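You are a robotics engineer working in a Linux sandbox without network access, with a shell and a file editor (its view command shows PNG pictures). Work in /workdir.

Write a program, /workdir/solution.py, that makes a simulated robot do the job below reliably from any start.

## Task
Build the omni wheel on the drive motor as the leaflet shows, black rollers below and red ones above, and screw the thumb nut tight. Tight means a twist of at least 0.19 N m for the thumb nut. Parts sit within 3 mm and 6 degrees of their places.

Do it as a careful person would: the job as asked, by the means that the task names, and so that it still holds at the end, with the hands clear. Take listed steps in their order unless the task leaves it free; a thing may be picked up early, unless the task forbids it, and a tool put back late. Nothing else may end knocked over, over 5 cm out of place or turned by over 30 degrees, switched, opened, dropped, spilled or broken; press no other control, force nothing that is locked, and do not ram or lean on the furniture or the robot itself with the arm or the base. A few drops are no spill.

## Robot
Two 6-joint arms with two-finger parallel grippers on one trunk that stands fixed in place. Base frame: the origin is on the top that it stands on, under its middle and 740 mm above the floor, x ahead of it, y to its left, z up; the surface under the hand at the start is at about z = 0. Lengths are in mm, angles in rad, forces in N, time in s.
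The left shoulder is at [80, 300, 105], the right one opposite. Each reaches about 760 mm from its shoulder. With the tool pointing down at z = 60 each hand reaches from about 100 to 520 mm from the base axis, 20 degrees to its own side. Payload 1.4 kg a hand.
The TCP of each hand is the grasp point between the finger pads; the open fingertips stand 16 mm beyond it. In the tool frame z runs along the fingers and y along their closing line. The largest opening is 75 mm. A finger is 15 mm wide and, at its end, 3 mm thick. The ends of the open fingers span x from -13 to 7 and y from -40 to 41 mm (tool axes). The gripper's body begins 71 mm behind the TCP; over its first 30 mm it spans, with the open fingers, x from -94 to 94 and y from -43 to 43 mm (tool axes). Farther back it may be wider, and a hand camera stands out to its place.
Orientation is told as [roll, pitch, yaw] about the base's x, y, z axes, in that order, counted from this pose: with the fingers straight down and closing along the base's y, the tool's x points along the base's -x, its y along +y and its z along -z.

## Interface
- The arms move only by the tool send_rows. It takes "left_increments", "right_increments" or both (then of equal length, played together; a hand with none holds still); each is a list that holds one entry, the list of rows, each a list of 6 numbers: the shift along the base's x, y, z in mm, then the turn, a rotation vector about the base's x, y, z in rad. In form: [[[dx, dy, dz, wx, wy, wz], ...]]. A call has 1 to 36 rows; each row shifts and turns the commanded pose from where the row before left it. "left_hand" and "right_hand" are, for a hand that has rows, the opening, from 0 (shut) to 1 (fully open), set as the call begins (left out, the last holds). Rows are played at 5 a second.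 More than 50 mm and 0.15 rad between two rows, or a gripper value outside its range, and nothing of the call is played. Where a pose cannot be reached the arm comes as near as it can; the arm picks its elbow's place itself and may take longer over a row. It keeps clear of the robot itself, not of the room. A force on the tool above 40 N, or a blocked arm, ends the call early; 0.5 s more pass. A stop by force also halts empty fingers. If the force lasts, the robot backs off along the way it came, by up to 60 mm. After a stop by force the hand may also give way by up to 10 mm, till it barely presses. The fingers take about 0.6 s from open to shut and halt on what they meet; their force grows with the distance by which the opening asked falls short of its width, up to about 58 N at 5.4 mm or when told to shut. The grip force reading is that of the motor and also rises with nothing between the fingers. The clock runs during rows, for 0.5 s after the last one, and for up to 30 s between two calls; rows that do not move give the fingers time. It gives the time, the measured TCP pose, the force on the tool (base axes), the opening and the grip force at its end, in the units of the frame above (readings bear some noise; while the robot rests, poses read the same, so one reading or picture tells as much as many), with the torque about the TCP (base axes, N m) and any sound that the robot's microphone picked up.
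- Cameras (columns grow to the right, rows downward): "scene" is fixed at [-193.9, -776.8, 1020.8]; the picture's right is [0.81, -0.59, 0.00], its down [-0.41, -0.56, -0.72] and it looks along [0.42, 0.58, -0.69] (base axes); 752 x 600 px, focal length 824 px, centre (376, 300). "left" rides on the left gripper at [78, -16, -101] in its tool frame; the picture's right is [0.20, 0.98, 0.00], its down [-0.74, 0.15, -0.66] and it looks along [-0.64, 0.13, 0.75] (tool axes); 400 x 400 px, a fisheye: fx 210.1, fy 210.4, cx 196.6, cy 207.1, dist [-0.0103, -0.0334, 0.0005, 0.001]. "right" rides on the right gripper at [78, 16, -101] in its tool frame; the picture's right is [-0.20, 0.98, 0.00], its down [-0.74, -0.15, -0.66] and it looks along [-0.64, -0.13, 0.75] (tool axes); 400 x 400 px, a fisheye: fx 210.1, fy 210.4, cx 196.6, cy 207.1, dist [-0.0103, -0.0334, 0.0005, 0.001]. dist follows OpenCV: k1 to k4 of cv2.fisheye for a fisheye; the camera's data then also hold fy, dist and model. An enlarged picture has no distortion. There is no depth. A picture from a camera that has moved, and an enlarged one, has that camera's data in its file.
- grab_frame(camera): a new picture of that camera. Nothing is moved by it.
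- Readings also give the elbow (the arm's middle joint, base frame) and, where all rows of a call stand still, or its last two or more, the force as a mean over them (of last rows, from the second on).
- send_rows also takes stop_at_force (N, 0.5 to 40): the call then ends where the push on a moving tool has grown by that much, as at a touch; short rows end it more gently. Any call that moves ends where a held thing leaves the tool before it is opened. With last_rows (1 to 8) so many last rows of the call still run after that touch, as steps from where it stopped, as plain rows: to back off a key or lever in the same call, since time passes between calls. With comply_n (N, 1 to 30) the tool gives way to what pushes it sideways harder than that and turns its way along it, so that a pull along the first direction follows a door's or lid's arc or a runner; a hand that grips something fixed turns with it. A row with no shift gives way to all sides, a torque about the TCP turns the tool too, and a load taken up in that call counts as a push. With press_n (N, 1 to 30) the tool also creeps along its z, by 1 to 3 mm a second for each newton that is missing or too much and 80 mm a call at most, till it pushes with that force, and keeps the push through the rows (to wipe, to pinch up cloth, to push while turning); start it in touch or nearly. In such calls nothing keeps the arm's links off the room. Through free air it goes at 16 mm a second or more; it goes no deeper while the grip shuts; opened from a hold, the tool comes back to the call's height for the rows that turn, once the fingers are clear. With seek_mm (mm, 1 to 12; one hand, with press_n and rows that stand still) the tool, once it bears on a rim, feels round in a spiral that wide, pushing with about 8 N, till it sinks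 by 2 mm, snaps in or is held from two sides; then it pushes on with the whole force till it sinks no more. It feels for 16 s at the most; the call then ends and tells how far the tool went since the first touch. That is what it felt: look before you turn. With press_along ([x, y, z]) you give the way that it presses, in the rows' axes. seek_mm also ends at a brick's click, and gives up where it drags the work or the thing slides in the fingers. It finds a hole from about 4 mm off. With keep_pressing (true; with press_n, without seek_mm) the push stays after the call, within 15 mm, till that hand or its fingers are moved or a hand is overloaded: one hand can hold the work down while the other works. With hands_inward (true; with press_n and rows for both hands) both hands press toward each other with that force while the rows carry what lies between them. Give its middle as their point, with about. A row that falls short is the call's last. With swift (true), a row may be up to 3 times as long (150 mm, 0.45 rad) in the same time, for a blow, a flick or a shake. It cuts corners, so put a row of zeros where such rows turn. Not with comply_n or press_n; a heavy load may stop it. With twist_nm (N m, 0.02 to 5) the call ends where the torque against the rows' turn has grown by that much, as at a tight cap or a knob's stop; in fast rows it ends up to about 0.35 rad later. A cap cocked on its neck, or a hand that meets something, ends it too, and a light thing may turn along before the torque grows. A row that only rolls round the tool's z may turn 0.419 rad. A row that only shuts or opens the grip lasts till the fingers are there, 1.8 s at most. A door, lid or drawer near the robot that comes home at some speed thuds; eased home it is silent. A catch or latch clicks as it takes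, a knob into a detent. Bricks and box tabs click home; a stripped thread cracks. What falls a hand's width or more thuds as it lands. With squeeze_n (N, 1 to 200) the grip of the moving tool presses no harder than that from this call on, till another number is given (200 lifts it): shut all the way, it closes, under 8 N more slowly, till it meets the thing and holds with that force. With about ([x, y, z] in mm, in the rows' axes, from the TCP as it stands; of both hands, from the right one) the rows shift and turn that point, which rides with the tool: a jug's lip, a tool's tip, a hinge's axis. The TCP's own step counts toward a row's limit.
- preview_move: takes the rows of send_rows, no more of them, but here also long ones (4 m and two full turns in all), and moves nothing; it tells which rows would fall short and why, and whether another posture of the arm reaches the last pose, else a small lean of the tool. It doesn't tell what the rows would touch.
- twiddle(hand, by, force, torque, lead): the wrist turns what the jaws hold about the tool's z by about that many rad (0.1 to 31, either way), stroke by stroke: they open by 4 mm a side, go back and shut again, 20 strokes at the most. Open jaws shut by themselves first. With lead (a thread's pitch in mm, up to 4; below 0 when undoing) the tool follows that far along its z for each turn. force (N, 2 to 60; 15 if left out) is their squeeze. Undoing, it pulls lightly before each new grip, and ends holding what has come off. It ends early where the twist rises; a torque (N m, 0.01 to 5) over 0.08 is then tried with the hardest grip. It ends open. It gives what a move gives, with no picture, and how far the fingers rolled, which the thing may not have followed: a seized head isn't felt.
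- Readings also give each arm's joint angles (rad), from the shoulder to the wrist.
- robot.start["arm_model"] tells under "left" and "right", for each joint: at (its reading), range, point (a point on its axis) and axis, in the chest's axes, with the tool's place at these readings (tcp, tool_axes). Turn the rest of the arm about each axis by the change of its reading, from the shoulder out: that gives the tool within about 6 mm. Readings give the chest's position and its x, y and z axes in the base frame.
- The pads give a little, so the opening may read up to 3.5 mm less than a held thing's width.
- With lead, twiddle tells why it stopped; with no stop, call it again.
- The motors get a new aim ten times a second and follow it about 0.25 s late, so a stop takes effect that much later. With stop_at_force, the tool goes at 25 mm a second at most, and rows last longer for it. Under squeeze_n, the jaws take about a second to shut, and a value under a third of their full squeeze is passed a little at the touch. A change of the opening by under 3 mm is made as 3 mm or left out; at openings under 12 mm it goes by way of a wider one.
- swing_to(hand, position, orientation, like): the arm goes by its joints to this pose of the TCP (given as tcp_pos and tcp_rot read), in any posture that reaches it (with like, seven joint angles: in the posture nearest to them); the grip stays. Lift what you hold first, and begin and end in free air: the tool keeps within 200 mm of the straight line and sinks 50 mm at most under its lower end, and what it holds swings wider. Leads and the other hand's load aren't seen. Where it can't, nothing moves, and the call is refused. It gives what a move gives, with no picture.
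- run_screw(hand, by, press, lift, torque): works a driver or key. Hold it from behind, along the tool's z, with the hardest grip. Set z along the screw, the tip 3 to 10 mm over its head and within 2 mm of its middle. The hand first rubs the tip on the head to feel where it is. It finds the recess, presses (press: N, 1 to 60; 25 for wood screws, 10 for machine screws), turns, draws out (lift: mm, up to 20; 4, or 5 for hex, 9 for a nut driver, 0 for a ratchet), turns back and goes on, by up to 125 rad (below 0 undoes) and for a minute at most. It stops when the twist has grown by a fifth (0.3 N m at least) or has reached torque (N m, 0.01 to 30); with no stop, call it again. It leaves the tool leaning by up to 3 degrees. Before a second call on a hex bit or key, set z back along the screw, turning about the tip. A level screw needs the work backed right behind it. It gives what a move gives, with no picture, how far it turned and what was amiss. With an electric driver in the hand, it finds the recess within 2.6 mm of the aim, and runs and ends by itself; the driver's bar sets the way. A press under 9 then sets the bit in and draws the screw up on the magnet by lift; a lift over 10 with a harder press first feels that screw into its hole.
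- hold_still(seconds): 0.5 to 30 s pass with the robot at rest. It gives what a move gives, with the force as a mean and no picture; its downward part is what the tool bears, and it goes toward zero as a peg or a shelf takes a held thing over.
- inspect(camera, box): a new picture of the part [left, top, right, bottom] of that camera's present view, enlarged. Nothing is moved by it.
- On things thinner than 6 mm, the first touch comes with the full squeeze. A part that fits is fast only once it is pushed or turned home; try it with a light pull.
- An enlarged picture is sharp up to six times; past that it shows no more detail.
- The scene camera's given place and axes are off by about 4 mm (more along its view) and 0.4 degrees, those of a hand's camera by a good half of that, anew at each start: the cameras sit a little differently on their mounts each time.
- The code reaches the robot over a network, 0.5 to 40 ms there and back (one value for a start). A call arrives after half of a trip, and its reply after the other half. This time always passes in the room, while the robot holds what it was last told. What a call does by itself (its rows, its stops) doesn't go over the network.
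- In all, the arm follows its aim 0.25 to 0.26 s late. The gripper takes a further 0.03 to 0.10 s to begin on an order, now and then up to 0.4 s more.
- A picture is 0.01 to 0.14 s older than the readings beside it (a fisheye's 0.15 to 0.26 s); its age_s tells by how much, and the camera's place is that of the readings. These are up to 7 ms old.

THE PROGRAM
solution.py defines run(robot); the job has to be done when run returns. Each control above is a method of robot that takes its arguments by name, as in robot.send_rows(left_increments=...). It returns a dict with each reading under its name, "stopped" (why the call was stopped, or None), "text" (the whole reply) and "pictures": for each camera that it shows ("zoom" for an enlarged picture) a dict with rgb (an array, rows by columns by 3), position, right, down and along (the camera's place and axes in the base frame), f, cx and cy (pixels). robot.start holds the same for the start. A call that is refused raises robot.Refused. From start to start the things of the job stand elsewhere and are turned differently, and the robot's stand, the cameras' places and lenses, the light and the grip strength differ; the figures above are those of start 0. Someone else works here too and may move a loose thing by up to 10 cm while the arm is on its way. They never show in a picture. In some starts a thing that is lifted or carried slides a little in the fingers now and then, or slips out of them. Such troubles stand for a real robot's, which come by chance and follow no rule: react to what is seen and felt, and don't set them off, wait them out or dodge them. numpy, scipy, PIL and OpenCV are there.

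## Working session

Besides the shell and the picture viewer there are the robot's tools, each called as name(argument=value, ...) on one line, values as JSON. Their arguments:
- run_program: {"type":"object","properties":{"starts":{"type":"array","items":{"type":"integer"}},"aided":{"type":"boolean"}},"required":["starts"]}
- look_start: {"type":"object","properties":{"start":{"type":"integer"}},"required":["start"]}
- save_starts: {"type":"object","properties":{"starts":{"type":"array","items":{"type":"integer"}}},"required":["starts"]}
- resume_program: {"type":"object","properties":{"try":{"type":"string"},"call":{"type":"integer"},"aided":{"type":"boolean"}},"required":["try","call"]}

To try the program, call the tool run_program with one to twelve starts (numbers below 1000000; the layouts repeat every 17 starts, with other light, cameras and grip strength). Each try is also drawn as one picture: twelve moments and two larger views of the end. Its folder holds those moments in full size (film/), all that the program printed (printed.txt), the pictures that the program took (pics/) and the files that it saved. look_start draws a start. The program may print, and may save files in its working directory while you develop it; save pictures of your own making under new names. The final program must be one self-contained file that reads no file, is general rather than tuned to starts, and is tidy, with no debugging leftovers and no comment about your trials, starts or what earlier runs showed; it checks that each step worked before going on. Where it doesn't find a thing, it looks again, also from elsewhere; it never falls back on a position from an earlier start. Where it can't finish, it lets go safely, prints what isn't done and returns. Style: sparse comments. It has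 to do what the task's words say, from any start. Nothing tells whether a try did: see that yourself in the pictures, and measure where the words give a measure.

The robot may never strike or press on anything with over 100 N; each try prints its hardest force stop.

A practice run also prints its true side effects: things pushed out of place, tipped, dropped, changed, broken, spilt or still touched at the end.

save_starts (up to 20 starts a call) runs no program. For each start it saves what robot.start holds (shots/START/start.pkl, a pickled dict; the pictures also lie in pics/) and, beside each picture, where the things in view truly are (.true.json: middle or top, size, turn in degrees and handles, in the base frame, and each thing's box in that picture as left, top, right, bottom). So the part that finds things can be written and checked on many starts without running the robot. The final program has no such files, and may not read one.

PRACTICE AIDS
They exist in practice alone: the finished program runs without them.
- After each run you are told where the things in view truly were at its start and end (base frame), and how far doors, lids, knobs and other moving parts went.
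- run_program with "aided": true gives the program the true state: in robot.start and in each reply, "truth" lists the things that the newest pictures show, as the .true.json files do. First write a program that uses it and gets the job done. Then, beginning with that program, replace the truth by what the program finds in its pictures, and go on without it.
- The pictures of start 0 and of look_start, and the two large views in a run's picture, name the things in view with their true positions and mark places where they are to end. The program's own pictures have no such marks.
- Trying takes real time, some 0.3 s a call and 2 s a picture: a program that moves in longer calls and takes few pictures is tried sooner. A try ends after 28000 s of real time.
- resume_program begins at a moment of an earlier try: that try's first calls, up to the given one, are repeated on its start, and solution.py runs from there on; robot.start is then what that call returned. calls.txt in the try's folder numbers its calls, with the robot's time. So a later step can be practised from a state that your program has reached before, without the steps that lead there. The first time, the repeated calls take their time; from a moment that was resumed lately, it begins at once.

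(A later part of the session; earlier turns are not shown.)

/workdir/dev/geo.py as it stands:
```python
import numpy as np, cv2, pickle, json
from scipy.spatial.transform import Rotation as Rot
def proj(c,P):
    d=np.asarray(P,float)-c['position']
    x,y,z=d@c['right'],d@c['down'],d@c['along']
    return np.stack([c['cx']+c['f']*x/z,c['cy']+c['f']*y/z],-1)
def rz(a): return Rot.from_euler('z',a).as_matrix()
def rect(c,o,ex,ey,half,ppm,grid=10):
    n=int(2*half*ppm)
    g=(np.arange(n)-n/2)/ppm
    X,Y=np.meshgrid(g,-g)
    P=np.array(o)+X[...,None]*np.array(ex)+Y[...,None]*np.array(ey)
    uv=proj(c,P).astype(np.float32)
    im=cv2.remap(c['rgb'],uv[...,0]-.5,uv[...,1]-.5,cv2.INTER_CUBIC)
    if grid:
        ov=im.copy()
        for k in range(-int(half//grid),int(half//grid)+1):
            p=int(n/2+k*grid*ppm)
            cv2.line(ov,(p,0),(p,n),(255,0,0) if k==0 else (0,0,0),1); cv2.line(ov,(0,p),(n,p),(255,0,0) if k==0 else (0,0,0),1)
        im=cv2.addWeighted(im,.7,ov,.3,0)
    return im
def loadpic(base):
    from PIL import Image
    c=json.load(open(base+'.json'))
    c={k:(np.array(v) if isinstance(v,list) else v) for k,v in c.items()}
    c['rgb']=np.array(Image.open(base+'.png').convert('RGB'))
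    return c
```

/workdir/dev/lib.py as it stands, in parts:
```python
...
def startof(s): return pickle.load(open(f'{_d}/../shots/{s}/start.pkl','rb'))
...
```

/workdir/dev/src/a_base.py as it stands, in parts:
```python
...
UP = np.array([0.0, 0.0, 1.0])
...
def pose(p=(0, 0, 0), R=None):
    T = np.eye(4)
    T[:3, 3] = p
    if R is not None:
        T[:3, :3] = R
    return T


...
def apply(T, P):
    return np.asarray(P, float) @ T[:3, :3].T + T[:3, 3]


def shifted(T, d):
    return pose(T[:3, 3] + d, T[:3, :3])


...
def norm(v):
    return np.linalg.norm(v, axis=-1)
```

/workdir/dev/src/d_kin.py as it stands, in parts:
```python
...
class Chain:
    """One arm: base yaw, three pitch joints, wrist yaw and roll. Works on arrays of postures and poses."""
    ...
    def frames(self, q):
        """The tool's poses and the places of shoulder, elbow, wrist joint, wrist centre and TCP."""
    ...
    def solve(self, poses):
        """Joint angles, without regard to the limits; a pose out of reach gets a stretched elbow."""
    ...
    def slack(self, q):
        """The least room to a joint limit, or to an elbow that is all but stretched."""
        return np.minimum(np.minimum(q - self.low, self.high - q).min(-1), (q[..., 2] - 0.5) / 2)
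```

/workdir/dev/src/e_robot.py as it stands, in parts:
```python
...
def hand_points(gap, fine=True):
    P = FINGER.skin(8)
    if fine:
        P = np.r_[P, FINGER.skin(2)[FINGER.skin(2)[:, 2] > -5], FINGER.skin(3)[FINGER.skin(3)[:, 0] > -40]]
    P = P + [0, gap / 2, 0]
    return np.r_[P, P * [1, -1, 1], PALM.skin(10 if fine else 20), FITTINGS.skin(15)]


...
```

```bash
cd /workdir/dev; cat src/g_work.py
```

```text
# ---------------------------------------------------------------- handling the parts

ANCHOR = pose([0, 0, 110])
OPENING = {"white": (54, 44), "blue": (54, 44), "yellow": (54, 44), "black": (41, 36), "red": (41, 36), "nut": (54, 47)}
WIDTH = {"white": 34, "blue": 34, "yellow": 34, "black": 26, "red": 26, "nut": 35}
SQUEEZE = {"black": 22, "red": 22, "nut": 22}


def alike(name, T, like):
    """The pose that looks the same as T and lies nearest to another."""
    if name in ROLLERS or name == "nut":
        k = 0 if name in ROLLERS else 2
        axis = T[:3, k] * np.sign(T[:3, k] @ like[:3, k])
        return pose(T[:3, 3], turn_between(like[:3, k], axis) @ like[:3, :3])
    return T @ turned(2, np.round(yaw_of(inv(T) @ like) / (np.pi / 2)) * np.pi / 2)


def outline(name, T):
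    return apply(T, SHAPES[name].skin(15))


class Plan:
    def __init__(self, cost, arm=None, thing=None, seat=None, tool=None, turn=None):
        self.cost, self.arm, self.thing, self.seat, self.tool, self.turn = cost, arm, thing, seat, tool, turn


class Work:
    """Takes parts and fits them, watching through the hand's camera."""

    def __init__(self, robot):
        self.robot = robot
        self.arms = [Arm(robot, side) for side in ("left", "right")]
        self.things = [Thing("mast", np.eye(4))]
        self.wheel = [Thing("motor", np.eye(4))]
        self.motor = None
        self.seen = None
        self.load = None

    def named(self, name):
        return [t for t in self.things if t.name == name]

    def fitted(self, name):
        return [t for t in self.wheel if t.name == name]

    def wheel_parts(self, M, without=None):
        return [(t.shape, M @ t.T) for t in self.wheel if t is not without]

    def parts(self):
        return [t.part for t in self.things] + (self.wheel_parts(self.motor) if self.motor is not None else [])

    def held(self):
        return self.arm.T @ self.load.T

    def in_hand(self):
        return self.arm.parts() + ([(self.load.shape, self.held())] if self.load else [])

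    def travel(self, q, gap=None):
        path = route(self.arm, q, self.parts(), self.load and self.load.part)
        self.arm.follow(path, 22 if self.load else 32, gap)

    def free_seats(self, name):
        if name not in ROLLERS:
            return [pose(UP * (PLATES[name][0] if name in PLATES else NUT_SEAT))]
        plate, = self.fitted(ROLLERS[name])
        places = [plate.T @ L for L in seats(plate.name)]
        return [L for L in places if all(norm(t.place - L[:3, 3]) > 20 for t in self.fitted(name))]

    def hold_at_seat(self, arm, name, seat, tool, room, bound=np.inf):
        if name == "nut":
            return best_sweep(arm, self.motor, tool, room, OPENING[name][1])[:2]
        rise = 10 if name in ROLLERS else 132 - seat[2, 3]
        return best_hold(arm, self.motor @ seat, tool, grips(name)[1], room, OPENING[name][1], (0, rise), bound)

    def choose(self, name, seat):
        """The best arm, part and hold for bringing a part to a seat on the wheel."""
        ways, turns_ = grips(name)
        sources = [(t, Room(self.parts(), t.place)) for t in self.named(name)]
        room, best = Room(self.parts(), self.motor[:3, 3]), Plan(np.inf)
        for (c, tool), arm in itertools.product(sorted(ways, key=lambda w: w[0]), self.arms):
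            c += arm is not self.arm
            b, at_seat = self.hold_at_seat(arm, name, seat, tool, room, best.cost - c)
            for thing, around in sources if at_seat is not None else []:
                a, turn = best_hold(arm, thing.T, tool, turns_, around, OPENING[name][0], (0, 20), best.cost - c - b)
                if turn is not None:
                    best = Plan(a + b + c, arm, thing, seat, tool, turn)
        return best

    def see(self, name, T, known):
        """A close look at one part."""
        view = self.arm.camera.zoom(outline(name, T), 8)
        found = fit([view], [(SHAPES[name], np.eye(4))], T, (T, known), self.arm.parts())
        if found.score < 0.45:
            found = lock_on(view, name, scattered(T, 2, 5), self.arm.parts())
        if found.merit < 0.4:
            raise Setback("the " + name + " is out of sight")
        return alike(name, found.T, T)

    def spot(self, name, T, riders=()):
        """Finds a thing in the hand camera's whole view: where it is thought to be, or else nearby."""
        view, blockers = self.arm.camera.whole(), self.in_hand()
        best = lock_on(view, name, scattered(T, 3 if name == "motor" else 2), blockers, riders)
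        if best.merit < 0.55 or name == "motor" and not riders:
            others = [lock_on(view, name, [S for L in lookalikes(name, rough, riders) for S in scattered(L, 1)],
                              blockers, riders) for rough in [best.T] + hunt(view, name, T[:3, 3], 130, 3)]
            best = max([best] + others, key=lambda f: f.merit - norm(f.T[:3, 3] - T[:3, 3]) / 1000)
        log('spot', name, best.score, best.count, o6(offset(best.T, T)))
        if best.merit < 0.5:
            raise Setback("the " + name + " is not where it was")
        return best.T

    def close_in(self, name, X, tool, heights):
        """Brings the open hand to its hold on a part, and gives the part's pose."""
        arm = self.arm
        for height in heights:
            error = offset(shifted(X @ tool, height * UP), arm.T)
            log('pick', height, o6(error))
            if norm(error[:2]) < 1.5 and abs(error[2]) < 2 and norm(error[3:]) < 3 * DEG:
                break
            if norm(error[:3]) > 7 or norm(error[3:]) > 3 * DEG:
                arm.glide(nudged(arm.T, error))
            else:
                arm.trim(arm.T[:3, 3], error[:3])
            X = self.see(name, X, spread(4, 2))
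        if norm(offset(X @ tool, arm.T)[:3]) > 5:
            raise Setback("the hand does not get to the " + name)
        return X

    def take(self, plan):
        arm, thing, name = self.arm, plan.thing, plan.thing.name
        self.travel(arm.eased(shifted(thing.T @ plan.turn @ plan.tool, 55 * UP)), OPENING[name][0])
        X = alike(name, self.spot(name, thing.T), thing.T)
        if norm(X[:2, 3] - thing.place[:2]) > 30 or abs(yaw_of(inv(thing.T) @ X)) > 15 * DEG:
            thing.T = upright([*X[:2, 3], thing.place[2]], yaw_of(X))
            raise Setback("the " + name + " has been moved")
        X = self.close_in(name, self.see(name, X @ plan.turn, spread(8, 5)), plan.tool, (20, 0, 0, 0, 0))
        arm.grip(0, 7, squeeze_n=SQUEEZE.get(name, 200))
        log('gap', arm.gap, arm.reply[arm.side + '_grasp_force'])
        if abs(arm.gap - WIDTH[name]) > 5:
            raise Setback("the " + name + " is not gripped")
        self.load = Thing(name, inv(arm.T) @ X)
        self.things.remove(thing)
        arm.glide(shifted(arm.T, 40 * UP))
        self.load.T = inv(arm.T) @ self.see(name, self.held(), spread(4, 5))
        log('held', o6(offset(inv(self.load.T), plan.tool)), arm.gap)

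    def find_wheel(self):
        Y = self.spot("motor", self.motor, self.wheel_parts(np.eye(4))[1:])
        if norm((Y @ ANCHOR)[:2, 3] - self.motor[:2, 3]) > 30 or abs(yaw_of(inv(self.motor) @ Y)) > 15 * DEG:
            self.motor = upright((Y @ ANCHOR)[:3, 3] * [1, 1, 0], yaw_of(Y))
            raise Setback("the motor has been moved")
        self.seen = Y

    def refit_wheel(self, views, known, without=None):
        A, blockers = self.seen @ ANCHOR, self.in_hand() + ([(without.shape, self.seen @ without.T)] if without else [])
        found = fit(views, self.wheel_parts(inv(ANCHOR), without), A, (A, known), blockers)
        self.seen = found.T @ inv(ANCHOR)
        if found.score < 0.4:
            self.find_wheel()

    def sight(self, known=spread(3, 1.2)):
        """Sees the held part and the wheel together."""
        arm, load, X = self.arm, self.load, self.held()
        top = [t for t in self.wheel if t.name not in ROLLERS][-1]
        wide = apply(self.seen, ring(45, 60, 8) if top.name == "motor" else ring(60, top.place[2] + 6, 12))
        views = [arm.camera.zoom(outline(load.name, X), 8), arm.camera.zoom(np.r_[wide, [X[:3, 3]]], 6)]
        blockers = arm.parts() + self.wheel_parts(self.seen)
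        found = fit(views, [(load.shape, np.eye(4))], X, (X, spread(2, 3)), blockers, (10, 5, 3))
        load.T = inv(arm.T) @ (alike(load.name, found.T, X) if found.score > 0.45 else self.see(load.name, X, spread(5, 8)))
        self.refit_wheel(views, known)
        if top.name != "motor":
            P = self.seen @ top.T
            P = fit(views, [(top.shape, np.eye(4))], P, (P, spread(1, [0.5, 0.5, 2])),
                    self.in_hand() + self.wheel_parts(self.seen, top), (6, 3)).T
            self.turn_plate(top, yaw_of(inv(self.seen) @ P))
            self.seen = P @ inv(top.T)

    def turn_plate(self, plate, yaw):
        """Notes a plate's play on the shaft; its rollers turn with it."""
        turn = turned(2, np.clip(wrap(yaw, np.pi / 2), -0.07, 0.07) - yaw_of(plate.T))
        for t in self.wheel:
            if t is plate or ROLLERS.get(t.name) == plate.name:
                t.T = turn @ t.T

    def line_up(self, base, seat, height, tolerance):
        """Brings the held part over a seat (in the frame of a fitted part) so that the shoulder would lower it there."""
        arm = self.arm
        for tries in range(6):
            X, goal = self.held(), self.seen @ base.T @ seat
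            above = turn_between(self.seen[:3, 2], UP) @ (X[:3, 3] - goal[:3, 3])
            lowered = arm.chain.forward(arm.raised(arm.q, -above[2])) @ self.load.T
            miss = -above - (lowered[:3, 3] - X[:3, 3])
            turn = rotvec(alike(self.load.name, goal, lowered)[:3, :3] @ lowered[:3, :3].T)
            log('line', height, 'above', above[2], 'miss', miss[:2], 'turn', turn / DEG)
            coarse = abs(above[2] - height) > 9 or norm(miss[:2]) > 6 or norm(turn[:2]) > 3 * DEG
            if not coarse and (tries > 3 or norm(miss[:2]) < tolerance and abs(turn[2]) < 1.5 * tolerance * DEG):
                return above[2]
            if coarse:
                q = arm.chain.solve(nudged(lowered, np.r_[miss, turn]) @ inv(self.load.T))
                arm.follow([arm.raised(q, height)], 10)
            else:
                arm.trim(X[:3, 3], [*miss[:2], (height - above[2]) * (abs(height - above[2]) > 3)], turn[2])
            self.sight()
        raise Setback("the " + self.load.name + " does not get over its seat")

    def bring(self, seat, height):
        """Carries the part over its seat and finds the wheel there."""
        arm = self.arm
        self.travel(arm.raised(arm.chain.solve(self.motor @ seat @ inv(self.load.T)), height))
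        self.find_wheel()
        self.sight(spread(6, 3))

    def lies(self, base, seat):
        """Where the held part is, seen from its seat."""
        return inv(self.seen @ base.T @ seat) @ self.held()

    def let_go(self, seat):
        """Opens, draws the hand up, and sees that the part sits."""
        arm, name = self.arm, self.load.name
        arm.grip(OPENING[name][1], 4)
        self.load, part = None, Thing(name, seat)
        arm.glide(shifted(arm.T, 25 * UP), 8)
        views = [arm.camera.zoom(outline(name, self.seen @ seat), 12),
                 arm.camera.zoom(apply(self.seen, np.r_[ring(62, 60, 12), ring(62, 130, 12)]), 6)]
        self.refit_wheel(views, spread(4, 1.5), part)
        X = self.seen @ seat
        found = fit(views, [(part.shape, np.eye(4))], X, (X, spread(4, 5)), arm.parts() + self.wheel_parts(self.seen))
        lies = inv(self.seen) @ alike(name, found.T, X)
        log('LIES', name, o6(offset(inv(seat) @ lies, np.eye(4))), found.score)
        self.wheel.append(part)
        if name in PLATES:
            self.turn_plate(part, yaw_of(lies))
        arm.glide(shifted(arm.T, 30 * UP))

    def fit_plate(self, seat, turn):
        arm, level = self.arm, seat[2, 3]
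        base = [t for t in self.wheel if t.name not in ROLLERS][-1]
        at = lambda z: pose((z - base.place[2]) * UP) @ turn
        self.bring(pose(140 * UP) @ turn, 28)
        self.line_up(base, at(140), 13, 1.5)
        above = self.line_up(base, at(123), 10, 0.9)
        arm.sink(above + min(123 - level, 8), 0.005)
        for tries in range(6):
            self.sight()
            left = self.lies(base, at(level))[2, 3]
            log('plate left', left, o6(offset(self.lies(base, at(level)), np.eye(4))), 'read', arm.T[2, 3], arm.reply[arm.side + '_wrist_force'])
            if left < 1.5:
                break
            if left + level < 121.5 and left > 9 and tries < 3:
                arm.follow(arm.line(shifted(arm.T, -left * UP)), 5, extra=0.003)
            else:
                arm.rock(self.held()[:3, 3], min(left, 6), 1.5, 3 * DEG)
        self.let_go(upright(level * UP, yaw_of(base.T)))

    def fit_roller(self, place, turn):
        arm = self.arm
        base, = self.fitted(ROLLERS[self.load.name])
        seat, caught = inv(base.T) @ place @ turn, []
        self.bring(place @ turn, 40)
        for tries in range(7):
            aim = min(np.arange(-3, 3.1, 0.25), key=lambda x: abs(x) + 3 * sum(max(1.2 - abs(x - c), 0) for c in caught))
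            arm.sink(self.line_up(base, seat @ pose([aim, 0, 0]), 19.5, 0.6), 0.003)
            self.sight()
            lies = turn @ self.lies(base, seat)
            log('roller left', aim, o6(offset(lies @ inv(turn), np.eye(4))), 'read', arm.T[2, 3], arm.reply[arm.side + '_wrist_force'])
            if lies[2, 3] < 3:
                return self.let_go(base.T @ seat @ inv(turn))
            if lies[2, 3] > 9:
                caught.append((inv(turn) @ lies)[0, 3])
            arm.sink(lies[2, 3] - 20)
            self.sight()
        raise Setback("the " + self.load.name + " roller does not go in")

    def fit_nut(self, seat, turn):
        arm, base = self.arm, self.wheel[0]
        at = pose(141 * UP) @ turn
        self.bring(at, 28)
        above = self.line_up(base, at, 8, 0.6)
        for k in range(2):
            arm.sink(above + 2, 0.003)
            self.sight()
            lies = self.lies(base, at)
            log('nut left', o6(offset(lies, np.eye(4))), 'read', arm.T[2, 3], arm.reply[arm.side + '_wrist_force'])
            tell(self.robot, arm.side, 'nut', 'motor')
            above = 1
        self.tighten()

    def park(self):
        arm = self.arm
        heading = np.sign(arm.chain.foot[1]) * 55 * DEG
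        self.travel(arm.eased(upright(arm.chain.foot, heading) @ pose([230, 0, 330], DOWN)))

    def use(self, arm):
        if arm is not self.arm:
            self.park()
            self.arm = arm

    def add(self, name):
        places = self.free_seats(name)
        if self.load is None:
            plan = max((self.choose(name, L) for L in places), key=lambda p: p.cost)
            log('PLAN', name, plan.cost, plan.arm.side, 'pitch', np.arccos(-plan.tool[2, 2]) / DEG, plan.tool[:3, 3], plan.seat[:3, 3])
            self.use(plan.arm)
            self.take(plan)
            places.sort(key=lambda L: L is not plan.seat)
        room = Room(self.parts(), self.motor[:3, 3])
        for seat in places:
            cost, turn = self.hold_at_seat(self.arm, name, seat, inv(self.load.T), room)
            if turn is not None:
                return (self.fit_plate if name in PLATES else self.fit_roller if name in ROLLERS else self.fit_nut)(seat, turn)
        raise Setback("no seat for this hold")
```

```bash
cd /workdir/dev; cat exp/dbg.py exp/e10.py build.py lib.py exp/common.py show.py d1.py
```

```text
import pickle, time
np.set_printoptions(precision=1,suppress=True,linewidth=170)
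_LOG=open('log.txt','w'); _N=[0]; _V=[]
def log(*a):
    print(*[('%.2f'%x if isinstance(x,(float,np.floating)) else x) for x in a],file=_LOG,flush=True)
def o6(x): return np.r_[x[:3],np.array(x[3:])/DEG]
_view0=Camera.view
def _view(self,data):
    v=_view0(self,data); v.n=_N[0]; _N[0]+=1
    pickle.dump((v.rgb,v.T,v.f,v.c,v.tint,v.k),open('v%03d.pkl'%v.n,'wb')); return v
Camera.view=_view
_fit0=fit
def _nm(s): return next((n for n,x in SHAPES.items() if x is s),'FINGER' if s is FINGER else 'PALM')
def fit(views,parts,T,prior=None,blockers=(),reaches=(16,8,4),limit=400):
    f=_fit0(views,parts,T,prior,blockers,reaches,limit)
    if limit>=400:
        ns=[getattr(v,'n',-1) for v in views]
        pickle.dump((ns,[(_nm(s),L) for s,L in parts],T,prior,[(_nm(s),L) for s,L in blockers],reaches,f.T,f.score),_FITS); _FITS.flush()
        log('  fit',ns,_nm(parts[0][0]),'s',f.score,'n',f.count,'d',o6(offset(f.T,T)))
    return f
_FITS=open('fits.pkl','wb')
NAMES={'drive':'motor','white':'white','blue':'blue','yellow':'yellow','black':'black','red':'red','thumb':'nut','round':'block','wheel':'leaflet','roller':'rack'}
def tpose(t):
    n=NAMES[t['name'].split()[0]]; c=np.array(t['centre'],float)
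    if n not in('black','red'): c[2]-=t['size'][2]/2
    if n in('motor','rack','leaflet','block'): c[2]=0
    return n,upright(c,t['yaw']*DEG)
def tell(robot,side,*names):
    r=robot.grab_frame(camera=side)
    log('TRUTH',*[(t['name'].split()[0],t['centre'],t['yaw'],t['tilt']) for t in r['truth'] if NAMES[t['name'].split()[0]] in names])
_follow0=Arm.follow; _FOL=open('follow.pkl','wb')
def _follow(self,path,*a,**k):
    q0=self.q; _follow0(self,path,*a,**k)
    pickle.dump((self.side,q0,path[-2] if len(path)>1 else q0,path[-1],self.q,a,k),_FOL); _FOL.flush()
Arm.follow=_follow
def cheat(w,robot):
    for t in robot.start['truth']:
        n,T=tpose(t)
        if n=='motor': w.motor=T
        else: w.things.append(Thing(n,T))
    for a in w.arms: log('calib',a.calibrate(),a.camera.fix[:3,3])
    w.arm=w.arms[1]; w.park(); w.arm=w.arms[0]
def tighten(self):
    arm=self.arm; tool=inv(self.load.T); X=self.held()
    cost,turn,angle=best_sweep(arm,self.motor,tool,Room(self.parts(),self.motor[:3,3]),47); log('sweep',angle/DEG)
    nut=Thing('nut',pose(141*UP)); self.load=None
    def look():
        v=[arm.camera.zoom(apply(self.seen,np.r_[ring(62,110,12),ring(20,160,12)]),6),arm.camera.zoom(outline('nut',self.seen@nut.T),10)]
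        self.refit_wheel(v,spread(4,1.5),nut); N=self.seen@nut.T
        f=fit(v,[(nut.shape,np.eye(4))],N,(N,spread(3,3)),arm.parts()+self.wheel_parts(self.seen))
        L=inv(self.seen)@alike('nut',f.T,N); log('nutlook',o6(offset(L,np.eye(4))),f.score,'axis',apply(self.seen,[0,0,140]),'tilt',self.seen[:2,2]/DEG)
        nut.T=pose(L[2,3]*UP)
    tw=[.3]; stops=0
    for k in range(42):
        X0=alike('nut',self.seen@nut.T,self.seen@turn) if k else X
        A=np.linspace(0,angle,int(angle/.13)+1)
        path=[arm.chain.solve(X0@upright(-(PITCH*a/2/np.pi+1.5*(k<3))*UP,-a)@tool) for a in A]
        tn=[.3,.3,.5,.8,1.2,2][stops]
        try:
            arm.follow(path[1:],45 if not stops else 12,0,wait=4,squeeze_n=15 if stops<1 else 200,twist_nm=tn)
        except Setback as e:
            log('STOP',tn,e,'turned',yaw_of(inv(X0)@arm.T@inv(tool))/DEG,arm.reply['text'][:900]); stops+=1
            arm.play([arm.q]*3); log('  after',arm.reply[arm.side+'_ft_torque'],arm.reply[arm.side+'_wrist_force'],(arm.q-arm.chain.solve(arm.aim))*1e3)
        log('stroke',k,'lag',(arm.q-path[-1])*1e3,'gap',arm.gap,arm.reply[arm.side+'_ft_torque'],arm.reply[arm.side+'_wrist_force'])
        arm.grip(47,4)
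        if k<3 or k%6==0 or stops: look()
        tell(self.robot,arm.side,'nut','motor')
        if stops>5: break
        a1=-yaw_of(inv(X0)@arm.T@inv(tool)); X1=alike('nut',self.seen@nut.T,self.seen@turn)
        arm.follow([arm.chain.solve(X1@turned(2,-a)@tool) for a in np.linspace(a1,0,int(abs(a1)/.13)+2)[1:]],45)
        look(); e=offset(alike('nut',self.seen@nut.T,self.seen@turn)@tool,arm.T); log('  err',o6(e))
        if norm(e[:3])>2: arm.trim(arm.T[:3,3],e[:3]); look()
    arm.glide(shifted(arm.T,50*UP))
Work.tighten=tighten
def previews(w,robot):
    arm=w.arms[1]; out=[]
    for r in(90,120,150,180,210,240):
        for lean in(-20,0,15,30):
            for roll in(0,50,100):
                for z in(25,):
                    T=upright(arm.chain.foot,0)@pose([r,0,z],rot([0,-lean*DEG,0])@DOWN@rot([0,0,roll*DEG]))
                    if arm.chain.slack(arm.chain.solve(T))<.02: continue
                    U=shifted(T,80*UP)
                    rr=robot.preview_move(right_increments=[[offset(U,arm.aim).tolist(),offset(T,U).tolist()]])
                    out.append((r,lean,roll,T,rr['text'])); log('PV',r,lean,roll,rr['text'][:260].replace('\n',' '))
    pickle.dump(out,open('pv.pkl','wb'))
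def run(robot):
    w=Work(robot); x=[t for t in robot.start['truth'] if t['name'].startswith('drive')][0]['centre'][0]
    if x==304: return previews(w,robot)
    cheat(w,robot)
    for name in (['white','blue','yellow','nut'] if x in(306,332) else ['white']+['black']*4+['blue']+['red']*4+['yellow']):
        for k in range(3):
            try: w.add(name); break
            except Setback as e:
                log('SETBACK',e); print(name,e)
                if not w.load: w.arm.grip(OPENING[name][0])
                w.arm.glide(shifted(w.arm.T,40*UP))
        else: return
        tell(robot,w.arm.side,name,'motor')
import glob,sys,os
d=os.path.dirname(os.path.abspath(__file__))
files=sorted(glob.glob(d+'/src/[a-y]_*.py'))+([d+'/src/z_main.py'] if len(sys.argv)==1 else sys.argv[1:])
open(d+'/../solution.py','w').write(''.join(open(f).read() for f in files).rstrip()+'\n')
import glob, pickle, json, os, time
_d=os.path.dirname(os.path.abspath(__file__))
for _f in sorted(glob.glob(_d+'/src/[a-y]_*.py')):
    exec(compile(open(_f).read(),_f,'exec'))
from mont import mont
from geo import loadpic
np.set_printoptions(precision=2,suppress=True,linewidth=160)
def overlay(view,items,blockers=(),up=1,col=(255,0,255),im=None):
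    if im is None: im=cv2.resize(view.rgb,None,fx=up,fy=up,interpolation=cv2.INTER_CUBIC)
    p,t,o,ol,c=visible_edges(view,items,blockers,1500)
    for uv,l in zip(view.project(p),ol):
        q=(uv+.5)*up-.5
        cv2.circle(im,(int(q[0]*16),int(q[1]*16)),10,col if l else (0,255,255),-1,cv2.LINE_AA,4)
    return im
I4=np.eye(4)
exec(open(_d+'/exp/common.py').read())
def rectv(view,o,ex,ey,hx,hy,ppm,gam=0.6,grid=10):
    a=(np.arange(int(2*hx*ppm))+.5)/ppm-hx; b=(np.arange(int(2*hy*ppm))+.5)/ppm-hy
    P=np.array(o,float)+a[None,:,None]*np.array(ex,float)+b[:,None,None]*np.array(ey,float)
    im=cv2.remap(view.rgb,view.project(P).astype(np.float32),None,cv2.INTER_CUBIC)
    im=(255*(im/255.)**gam).astype(np.uint8)
    if grid:
        for u in np.arange(-200,201,grid):
            for w in np.arange(-200,201,grid):
                cv2.circle(im,(int((u+hx)*ppm),int((w+hy)*ppm)),2 if (u==0 or w==0) else 1,(255,0,0) if (u==0 or w==0) else (255,255,0),-1)
    return im
NAMES={'drive':'motor','white':'white','blue':'blue','yellow':'yellow','black':'black','red':'red','thumb':'nut','round':'block','wheel':'leaflet','roller':'rack'}
def tpose(t):
    n=NAMES[t['name'].split()[0]]; c=np.array(t['centre'],float)
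    if n not in('black','red'): c[2]-=t['size'][2]/2
    if n in('motor','rack','leaflet','block'): c[2]=0
    return n,upright(c,t['yaw']*DEG)
def layout(s):
    T={}
    for c in ('scene','left','right'):
        for t in json.load(open(f'{_d}/../shots/{s}/pics/000_{c}.true.json'))['things']: T[(t['name'],tuple(t['centre']))]=t
    return [tpose(t) for t in T.values()]
def startof(s): return pickle.load(open(f'{_d}/../shots/{s}/start.pkl','rb'))
def mkview(rgb,T,f,c,tint,k=None):
    v=View.__new__(View); v.rgb=rgb; v.T=T; v.f=f; v.c=c; v.tint=tint; v.k=k; v.size=np.array(rgb.shape[1::-1]); v.smooth=cv2.GaussianBlur(rgb.astype(np.float32),(0,0),.7); return v
def gam(v,g=.6):
    import copy; w=copy.copy(v); w.rgb=(255*(v.rgb/255.)**g).astype(np.uint8); return w
import pickle, time
def readpose(r,h):
    return pose(r[h+'_tcp_pos'],Rotation.from_euler('xyz',r[h+'_tcp_rot']).as_matrix()@DOWN)
def PP(p,az,lean,roll=0): return pose(p,rot([0,0,az*DEG])@rot([0,-lean*DEG,0])@DOWN@rot([0,0,roll*DEG]))
class X:
    def __init__(s,robot,h):
        s.r=robot; s.h=h; s.cmd=readpose(robot.start,h); s.last=robot.start; s.log=[]
        s.K=Chain(robot.start['arm_model'][h],pose(robot.start['chest position'])); s.fish=robot.start['pictures'][h]
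        s.mount=inv(s.cmd)@View(s.fish).T
    def send(s,rows,**k):
        r=s.r.send_rows(**{s.h+'_increments':[[list(map(float,x)) for x in rows]]},**k)
        for x in rows: s.cmd=nudged(s.cmd,np.array(x,float))
        s.last=r
        if r['stopped']: print('STOP',r['stopped'])
        return r
    def goto(s,T,rest=1,step=30,**k):
        d=offset(T,s.cmd); n=int(max(norm(d[:3])/step,norm(d[3:])/.1))+1
        return s.send([d/n]*n+[np.zeros(6)]*rest,**k)
    def zoom(s,P,pad=8):
        v=View(s.fish,T=readpose(s.last,s.h)@s.mount); uv=v.project(P)
        b=np.clip(np.r_[uv.min(0)-pad,uv.max(0)+pad],0,400)
        return s.r.inspect(camera=s.h,box=[int(x) for x in b])['pictures']['zoom']
    def rec(s,tag,*pics):
        s.log.append((tag,{k:v for k,v in s.last.items() if k not in('pictures','text')},s.cmd,pics))
    def save(s): pickle.dump(s.log,open('log.pkl','wb'))
def truth(r,name): return [t for t in r['truth'] if t['name'].startswith(name)]
from lib import *
import sys,glob
def rundir(a): return sorted(glob.glob(f'{_d}/../runs/*_start{a}' if a.isdigit() else f'{_d}/../runs/{a}'))[-1]
import lib; _d=os.path.dirname(os.path.abspath(lib.__file__))
def fits(d):
    f=open(d+'/fits.pkl','rb'); out=[]
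    while True:
        try: out.append(pickle.load(f))
        except EOFError: return out
SH=dict(SHAPES,FINGER=FINGER,PALM=PALM)
def getv(d,n): return mkview(*pickle.load(open(d+'/v%03d.pkl'%n,'rb')))
if __name__=='__main__':
    d=rundir(sys.argv[1]); F=fits(d); ims=[]
    for a in sys.argv[2:]:
        raw=a.endswith('r'); n=int(a.rstrip('r')); v=gam(getv(d,n),.8); im=v.rgb.copy(); last={}
        for ns,parts,T0,prior,bl,reaches,T,sc in F:
            if n in ns and not raw: last[(parts[0][0],tuple((T[:3,3]/25).round()))]=(parts,T,bl)
        for k,(parts,T,bl) in enumerate(last.values()):
            overlay(v,[(SH[s],T@L) for s,L in parts],[(SH[s],L) for s,L in bl],im=im,col=[(255,0,255),(255,120,0),(0,160,0)][k%3])
        cv2.putText(im,str(n),(4,16),0,.55,(255,0,0),2); ims.append(cv2.resize(im,(int(400*im.shape[1]/im.shape[0]),400))[:,:500])
    mont(ims,min(4,len(ims)))
from lib import *
import sys
cams=sys.argv[1].split(',')
for s in range(17):
    st=startof(s); Ls=layout(s)
    for c in cams:
        v=View(st['pictures'][c]); out=[]; t0=time.time()
        for n in ('motor','white','blue','yellow','nut','red','black'):
            tr=[T for m,T in Ls if m==n]; good=[];bad=[0]
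            for T in hunt(v,n,count=6 if n in('red','black','motor') else 3):
                f=lock_on(v,n,T); d=min([norm(f.T[:2,3]-t[:2,3]) for t in tr],default=999)
                if f.count<15: continue
                (good if d<30 else bad).append(f.score)
            out.append(n[:3]+' '+','.join('%d'%(100*g) for g in good)+'/%d'%(100*max(bad)))
        print(s,c,' | '.join(out),'%.1fs'%(time.time()-t0))
```

```bash
cd /workdir/dev; cat mont.py; ls ../runs | tail -8; ls ../shots/0 ../shots/0/pics; python3 mont.py 3 0.85 ../shots/{0,4,10,11,7,15}/pics/000_scene.png
```

```text
import sys
from PIL import Image
def mont(files, cols=3, out='/tmp/m.png', scale=1.0):
    ims=[Image.open(f).convert('RGB') if isinstance(f,str) else Image.fromarray(f) for f in files]
    ims=[i.resize((int(i.width*scale),int(i.height*scale)),Image.LANCZOS) if scale!=1 else i for i in ims]
    w=max(i.width for i in ims); h=max(i.height for i in ims)
    rows=(len(ims)+cols-1)//cols
    W=Image.new('RGB',(w*min(cols,len(ims)),h*rows))
    for k,i in enumerate(ims): W.paste(i,((k%cols)*w,(k//cols)*h))
    W.save(out)
if __name__=='__main__':
    mont(sys.argv[3:],int(sys.argv[1]),scale=float(sys.argv[2]))
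014_start12
014_start3
014_start9
015_start0
015_start11
015_start12
015_start3
015_start9
../shots/0:
pics
start.pkl

../shots/0/pics:
000_left.json
000_left.png
000_left.true.json
000_right.json
000_right.png
000_right.true.json
000_scene.json
000_scene.png
000_scene.true.json
```

View /tmp/m.png

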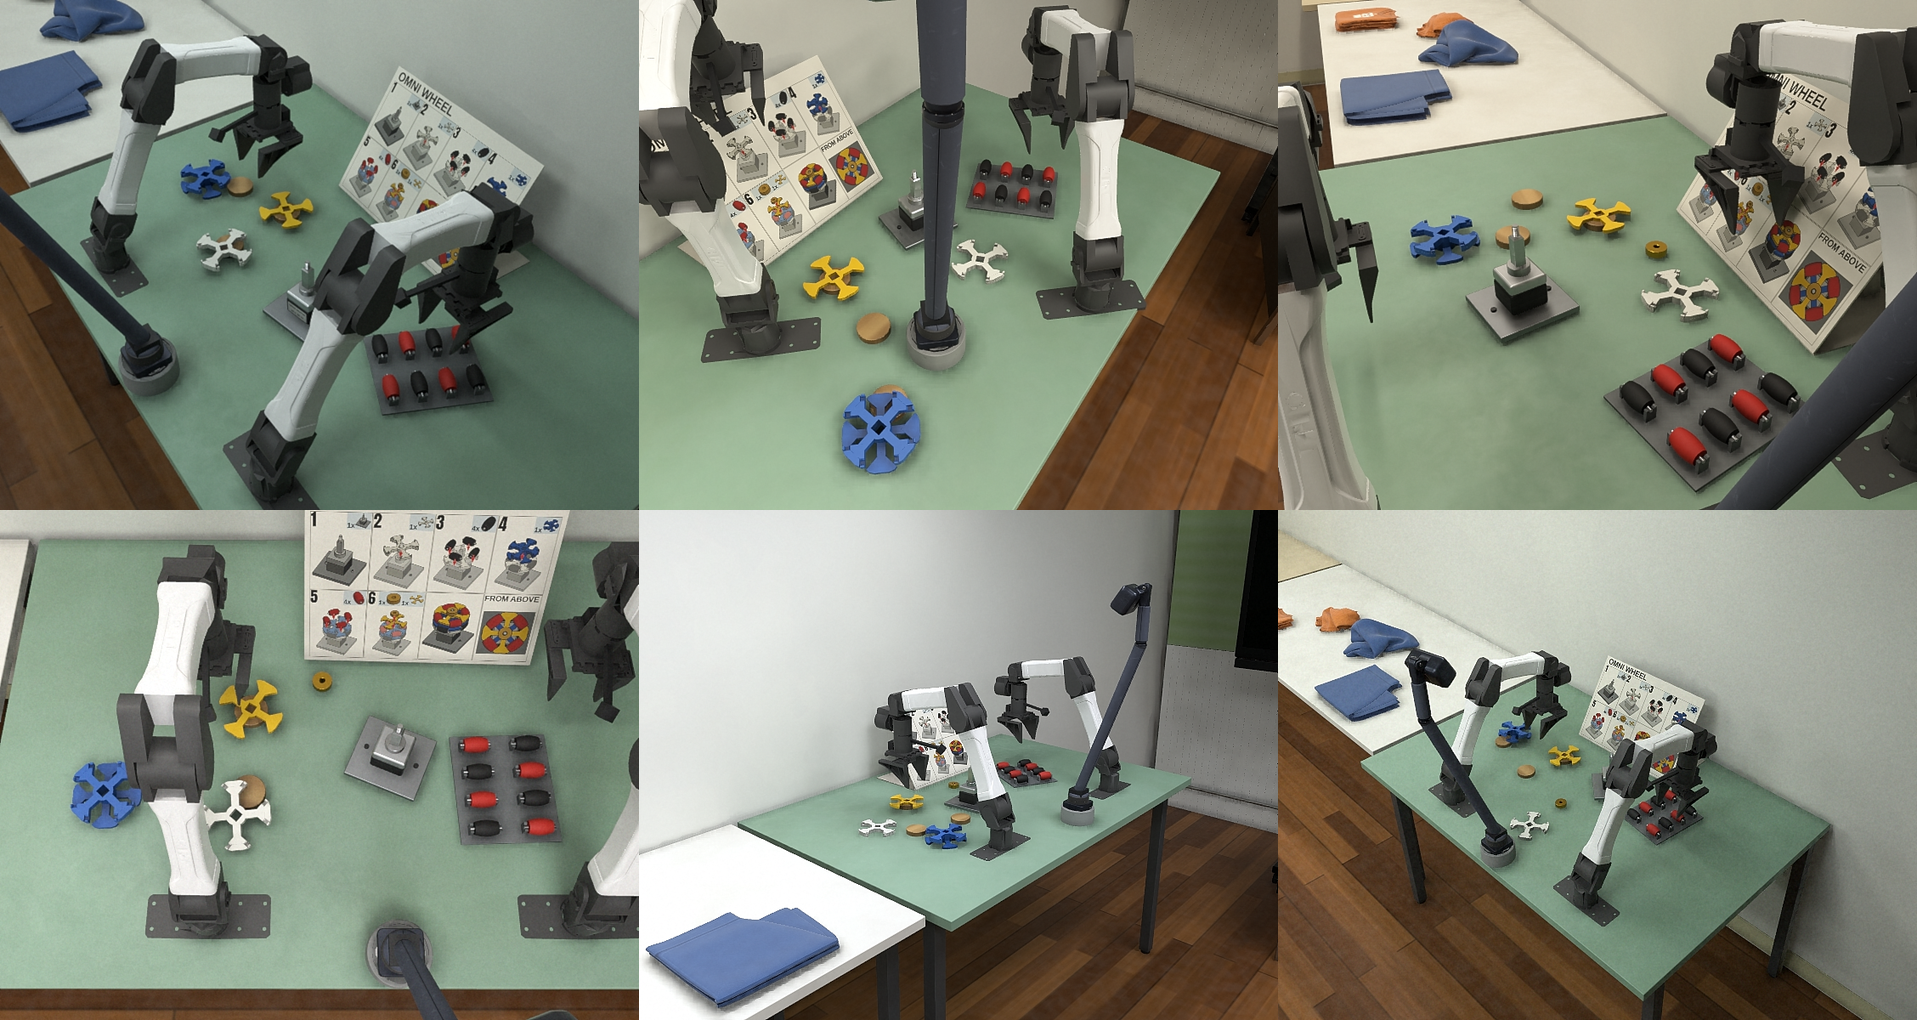

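```bash
cd /workdir/dev; grep -E "^(stroke|STOP|  after|TRUTH|sweep|nut left)" ../runs/015_start0/log.txt | cut -c1-210 | tail -42
```

```text
TRUTH ('drive', [306.0, -49.0, 72.0], -79.0, 0) ('thumb', [306.0, -49.0, 143.0], 21.0, 0)
stroke 2 lag [ -0.5  -3.1 -10.    2.   -2.7  14.7] gap 35.00 [0.18, 0.11, 0.09] [1.9, -2.8, 1.8]
TRUTH ('drive', [306.0, -49.0, 72.0], -79.0, 0) ('thumb', [306.0, -49.0, 143.0], -99.0, 0)
stroke 3 lag [ 3.6 -1.8  6.1 -7.5  4.8  7.3] gap 34.80 [0.06, 0.11, 0.01] [-2.3, 1.1, 0.3]
TRUTH ('drive', [306.0, -49.0, 72.0], -79.0, 0) ('thumb', [306.0, -49.0, 142.0], 139.0, 0)
stroke 4 lag [ 1.5 -5.8 -8.3 -1.5 -5.9 18.8] gap 34.80 [0.05, 0.05, 0.12] [-3.2, 2.5, -0.5]
TRUTH ('drive', [306.0, -49.0, 72.0], -79.0, 0) ('thumb', [306.0, -49.0, 142.0], 20.0, 0)
stroke 5 lag [ 0.2 -6.6 -2.5 -3.2  0.3 10.5] gap 34.80 [0.07, 0.02, 0.04] [-1.8, 1.4, -1.1]
TRUTH ('drive', [306.0, -49.0, 72.0], -79.0, 0) ('thumb', [306.0, -49.0, 141.0], -100.0, 0)
stroke 6 lag [ 2.  -0.2 -1.1 -2.6  2.3  5.1] gap 34.80 [0.14, 0.11, 0.04] [-0.2, 0.3, 0.0]
TRUTH ('drive', [306.0, -49.0, 72.0], -79.0, 0) ('thumb', [306.0, -49.0, 141.0], 139.0, 0)
stroke 7 lag [ 1.9 -1.6  1.4 -6.3  6.2 12.8] gap 34.60 [0.13, 0.11, 0.1] [-0.7, -0.8, 0.4]
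TRUTH ('drive', [306.0, -49.0, 72.0], -79.0, 0) ('thumb', [306.0, -49.0, 140.0], 18.0, 0)
stroke 8 lag [  3.6   3.7 -12.2   7.1   2.6   6.1] gap 34.80 [0.08, 0.12, 0.04] [-1.5, 1.3, 0.2]
TRUTH ('drive', [306.0, -49.0, 72.0], -79.0, 0) ('thumb', [306.0, -49.0, 140.0], -101.0, 0)
stroke 9 lag [ 4.  -1.6  3.6 -9.4 10.1 16.2] gap 34.80 [0.16, 0.09, 0.08] [-5.7, 4.1, -1.0]
TRUTH ('drive', [306.0, -49.0, 72.0], -79.0, 0) ('thumb', [306.0, -49.0, 139.0], 139.0, 0)
stroke 10 lag [ 1.6 -5.4 -7.7  1.2  1.4 15.9] gap 34.60 [0.11, 0.09, 0.07] [-3.9, 3.0, 0.5]
TRUTH ('drive', [306.0, -49.0, 72.0], -79.0, 0) ('thumb', [306.0, -49.0, 139.0], 19.0, 0)
stroke 11 lag [  4.1   3.6 -14.    7.6   8.5   7.8] gap 34.80 [0.11, 0.12, 0.01] [1.1, -2.6, 0.6]
TRUTH ('drive', [306.0, -49.0, 72.0], -79.0, 0) ('thumb', [306.0, -49.0, 138.0], -101.0, 0)
stroke 12 lag [ 5.2 -3.4 -4.  -4.4  7.  16.4] gap 34.80 [-0.01, 0.07, 0.07] [-2.7, 4.5, 0.0]
TRUTH ('drive', [306.0, -49.0, 72.0], -79.0, 0) ('thumb', [306.0, -49.0, 138.0], 139.0, 0)
stroke 13 lag [  3.5  -4.1 -22.   10.3   8.1  17.9] gap 34.60 [0.13, 0.11, 0.07] [-0.8, 0.6, 0.0]
TRUTH ('drive', [306.0, -49.0, 72.0], -79.0, 0) ('thumb', [306.0, -49.0, 137.0], 20.0, 0)
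stroke 14 lag [ 4.3 -4.8 -2.9  0.3 12.8 12. ] gap 34.80 [-0.1, -0.03, 0.06] [-2.8, 4.1, 0.3]
TRUTH ('drive', [306.0, -49.0, 72.0], -79.0, 0) ('thumb', [306.0, -49.0, 137.0], -101.0, 0)
stroke 15 lag [ 7.3 -1.6 -8.   0.2 17.  23.7] gap 34.80 [0.15, 0.13, 0.06] [-0.4, 0.3, 0.4]
TRUTH ('drive', [306.0, -49.0, 72.0], -79.0, 0) ('thumb', [306.0, -49.0, 136.0], 140.0, 0)
stroke 16 lag [  7.7  -1.1 -15.6   8.   28.3  25.2] gap 34.60 [0.11, 0.01, 0.12] [-3.6, 1.7, 0.2]
TRUTH ('drive', [306.0, -49.0, 72.0], -79.0, 0) ('thumb', [306.0, -49.0, 136.0], 20.0, 0)
stroke 17 lag [  8.2   0.7 -13.1   4.1  25.9  44.2] gap 35.30 [0.04, -0.02, 0.28] [1.9, -2.6, 1.3]
TRUTH ('drive', [306.0, -49.0, 72.0], -79.0, 0) ('thumb', [306.0, -49.0, 135.0], -94.0, 0)
STOP 0.30 stopped in row 20 (left hand): the held thing left the tool; the commanded pose is now the measured one turned -103.57 time: 404.6
  after [0.03, 0.0, -0.01] [-2.1, 2.0, -1.4] [-0.8  0.2  5.1  0.3  0.4  1.3]
stroke 18 lag [  0.4 -84.3  94.8 -57.6 137.9 282.5] gap 0.00 [0.03, 0.0, -0.01] [-2.1, 2.0, -1.4]
TRUTH ('drive', [306.0, -49.0, 72.0], -79.0, 0) ('thumb', [306.0, -49.0, 135.0], -94.0, 0)
STOP 0.30 stopped in row 3 (left hand): the torque grew by the amount asked; the commanded pose is now the measured one turned -1.69 time: 414.6
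  after [-0.03, -0.02, 0.05] [0.7, -0.4, 1.1] [ 0.2 -1.   6.4 -1.2 -0.9 -0.5]
stroke 19 lag [ 183.6   57.5  -92.6   75.1  854.9 2151.3] gap 35.30 [-0.03, -0.02, 0.05] [0.7, -0.4, 1.1]
TRUTH ('drive', [306.0, -49.0, 72.0], -79.0, 0) ('thumb', [306.0, -49.0, 135.0], -94.0, 0)
stroke 20 lag [-4.5  4.  -9.8 18.5 33.9 63.8] gap 34.60 [0.01, -0.31, 0.7] [-1.6, 1.5, -0.3]
```

```bash
cd /workdir/dev; cat > /tmp/pv.py <<'E'
import sys; sys.path.insert(0,'/workdir/dev')
from lib import *
import glob
f=glob.glob('/workdir/runs/015_*/pv.pkl')[0]; out=pickle.load(open(f,'rb'))
st=startof(3); ch=Chain(st['arm_model']['right'],pose(st['chest position']))
print(ch.low,ch.high,ch.links)
def seg(P,a,b):
    t=np.clip((P-a)@(b-a)/((b-a)@(b-a)),0,1); return norm(P-a-t[:,None]*(b-a)).min()
rows=[]
for r,lean,roll,T,text in out:
    v=[]
    for U in (T,shifted(T,80*UP)):
        q=ch.solve(U); _,J=ch.frames(q); P=apply(U,hand_points(75,False))
        v+=[seg(P,ch.foot,ch.foot+[0,0,105]),seg(P,J[0],J[1]),ch.slack(q)]
    rows.append(('OK ' if 'every row' in text else 'BAD',r,lean,roll,np.array(v), '' if 'every row' in text else text[:130].replace('\n',' ')))
for x in sorted(rows,key=lambda x:x[4][0]):
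    if x[4][0]<115 or x[0]=='BAD': print(*x)
E
python3 /tmp/pv.py
```

```text
[-2.58 -1.54  0.03 -1.54  0.03 -2.06] [3.02 2.06 3.05 1.54 3.11 2.06] [[ 20.     0.01 105.  ]
 [  0.03  -0.01 264.01]
 [-59.98  -0.02 245.03]
 [  0.06  -0.01  73.95]
 [ 44.     0.02 166.34]]
BAD 90 15 0 [ 4.72  5.2   0.35 62.41 13.29  0.21] right hand would fall short: row 1, 2 (row 1: the arm would meet the robot's body; short by 31.0 mm and 0.035 rad; no clear postur
BAD 120 15 0 [ 4.73  4.76  0.39 58.04 26.57  0.31] right hand would fall short: row 1, 2 (row 1: the arm would meet the robot's body; short by 11.0 mm and 0.017 rad; no clear postur
BAD 120 30 0 [ 6.02  7.66  0.27 26.96  9.31  0.39] right hand would fall short: row 1, 2 (row 1: the arm would meet the robot's body; short by 41.0 mm and 0.105 rad; no clear postur
BAD 90 30 100 [ 7.94  7.45  0.2  18.52 10.04 -0.06] right hand would fall short: row 1, 2 (row 1: the arm would meet the robot's body; short by 47.0 mm and 0.332 rad; no clear postur
BAD 90 0 0 [ 8.5   5.05  0.45 85.28 23.5   0.15] right hand would fall short: row 1, 2 (row 1: the arm would meet the robot's body; short by 7.0 mm and 0.0 rad; no clear posture r
BAD 90 30 0 [12.01 13.62  0.26 40.92  4.74  0.26] right hand would fall short: row 1, 2 (row 1: the arm would meet the robot's body; short by 65.0 mm and 0.14 rad; no clear posture
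BAD 150 30 0 [14.43  6.35  0.29 36.61 23.52  0.51] right hand would fall short: row 1, 2 (row 1: the arm would meet the robot's body; short by 21.0 mm and 0.07 rad; no clear posture
BAD 90 15 100 [17.4  10.45  0.28 35.21 22.06  0.07] right hand would fall short: row 1, 2 (row 1: the arm would meet the robot's body; short by 31.0 mm and 0.209 rad; no clear postur
BAD 90 30 50 [21.7   3.48  0.25 40.33 11.16  0.17] right hand would fall short: row 1, 2 (row 1: the arm would meet the robot's body; short by 26.0 mm and 0.105 rad; no clear postur
BAD 120 30 50 [25.57 26.85  0.24 57.12 42.13  0.34] right hand would fall short: row 1, 2 (row 1: the arm would meet the robot's body; short by 4.0 mm and 0.017 rad; no clear posture
BAD 90 15 50 [25.77 21.44  0.32 51.02 32.86  0.18] right hand would fall short: row 1, 2 (row 1: the arm would meet the robot's body; short by 15.0 mm and 0.052 rad; no clear postur
BAD 120 0 0 [25.93  7.98  0.53 88.73 39.68  0.21] right hand would fall short: row 2 (row 2: the arm would meet the robot's body; short by 59.0 mm and 0.0 rad; no clear posture rea
BAD 90 0 100 [29.41 24.29  0.35 45.26 26.46  0.03] right hand would fall short: row 1, 2 (row 1: the arm would meet the robot's body; short by 23.0 mm and 0.157 rad; no clear postur
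BAD 150 15 0 [30.69 11.36  0.46 68.14 44.71  0.39] right hand would fall short: row 2 (row 2: the arm would meet the robot's body; short by 72.0 mm and 0.0 rad; no clear posture rea
BAD 120 30 100 [37.64 23.34  0.18 42.92 30.47  0.2 ] right hand would fall short: row 1, 2 (row 1: the arm would meet the robot's body; short by 21.0 mm and 0.175 rad; no clear postur
BAD 90 0 50 [38.35 31.9   0.43 58.33 38.77  0.12] right hand would fall short: row 1, 2 (row 1: the arm would meet the robot's body; short by 11.0 mm and 0.035 rad; no clear postur
BAD 120 15 50 [39.94 33.88  0.36 73.34 56.54  0.28] right hand would fall short: row 2 (row 2: the arm would meet the robot's body; short by 54.0 mm and 0.0 rad; no clear posture rea
OK  150 30 50 [40.66 35.13  0.26 69.06 61.03  0.48] 
BAD 180 30 0 [43.89 28.07  0.34 61.27 44.1   0.61] right hand would fall short: row 1, 2 (row 1: the arm would meet the robot's body; short by 4.0 mm and 0.017 rad; no clear posture
BAD 90 -20 0 [44.25 13.22  0.41 90.06 32.97  0.05] right hand would fall short: row 2 (row 2: the arm would meet the robot's body; short by 59.0 mm and 0.0 rad; no clear posture rea
BAD 120 15 100 [45.99 35.76  0.29 58.46 43.08  0.2 ] right hand would fall short: row 1, 2 (row 1: the arm would meet the robot's body; short by 6.0 mm and 0.052 rad; no clear posture
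BAD 90 -20 100 [46.41 32.89  0.29 46.41 28.3  -0.07] right hand would fall short: row 1, 2 (row 1: joint 4 at its end (1 is at the shoulder); short by 33.0 mm and 0.227 rad; no clear 
BAD 150 0 0 [ 55.43  35.67   0.6  101.35  58.71   0.25] right hand would fall short: row 2 (row 2: the arm would meet the robot's body; short by 26.0 mm and 0.0 rad; no clear posture rea
BAD 90 -20 50 [57.25 49.17  0.38 57.25 37.98  0.02] right hand would fall short: row 1, 2 (row 1: the arm would meet the robot's body; short by 11.0 mm and 0.035 rad; another posture
BAD 120 0 100 [58.69 44.83  0.42 74.1  55.38  0.11] right hand would fall short: row 2 (row 2: the arm would meet the robot's body; short by 66.0 mm and 0.0 rad; no clear posture rea
BAD 180 15 0 [60.51 40.6   0.53 87.85 66.42  0.45] right hand would fall short: row 2 (row 2: the arm would meet the robot's body; short by 34.0 mm and 0.0 rad; no clear posture rea
OK  120 0 50 [61.06 48.6   0.5  85.71 66.73  0.18] 
OK  150 15 50 [62.75 51.04  0.42 95.09 75.88  0.37] 
BAD 150 30 100 [63.34 44.55  0.18 70.57 53.3   0.39] right hand would fall short: row 2 (row 2: the arm would meet the robot's body; short by 79.0 mm and 0.0 rad; no clear posture rea
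OK  180 30 50 [65.19 52.58  0.3  87.3  77.52  0.59] 
OK  120 -20 0 [ 68.16  38.92   0.41 117.6   49.74   0.06] 
OK  210 30 0 [73.79 55.74  0.4  87.04 70.29  0.69] 
BAD 150 15 100 [75.58 64.13  0.33 84.7  66.87  0.3 ] right hand would fall short: row 2 (row 2: the arm would meet the robot's body; short by 34.0 mm and 0.0 rad; another posture of t
BAD 120 -20 100 [76.39 61.13  0.32 76.39 57.37 -0.03] right hand would fall short: row 1 (row 1: joint 4 at its end (1 is at the shoulder); short by 17.0 mm and 0.14 rad; another postu
OK  150 0 50 [ 83.34  70.79   0.58 113.37  89.37   0.24] 
OK  180 0 0 [ 85.28  65.36   0.62 120.3   79.36   0.28] 
OK  180 15 50 [ 85.36  72.69   0.49 112.9   94.71   0.44] 
OK  180 30 100 [85.53 68.23  0.2  99.32 80.49  0.51] 
OK  120 -20 50 [85.66 74.62  0.39 85.66 65.83  0.04] 
OK  150 0 100 [ 88.22  71.87   0.49 101.02  82.83   0.18] 
OK  210 30 50 [ 89.73  76.77   0.36 110.2   97.27   0.65] 
OK  210 15 0 [ 90.44  70.48   0.62 112.21  90.43   0.5 ] 
OK  150 -20 0 [ 95.57  64.63   0.4  143.92  66.96   0.07] 
OK  240 30 0 [103.75  85.     0.48 113.6   95.53   0.76] 
OK  180 15 100 [105.15  93.32   0.38 112.32  93.79   0.39] 
BAD 150 -20 100 [106.39  90.17   0.34 106.39  87.03  -0.01] right hand would fall short: row 1 (row 1: joint 4 at its end (1 is at the shoulder); short by 5.0 mm and 0.035 rad; another postu
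OK  180 0 50 [109.21  93.52   0.62 140.71 108.03   0.27] 
OK  210 30 100 [109.45  92.01   0.24 128.51 109.09   0.54] 
OK  210 15 50 [111.37  95.66   0.57 135.1  115.82   0.49] 
OK  150 -20 50 [114.89  95.58   0.39 114.89  94.95   0.05] 
BAD 240 -20 100 [196.38 174.81   0.29 196.38 162.9   -0.02] right hand would fall short: row 1 (row 1: joint 4 at its end (1 is at the shoulder); short by 5.0 mm and 0.105 rad; another postu
```

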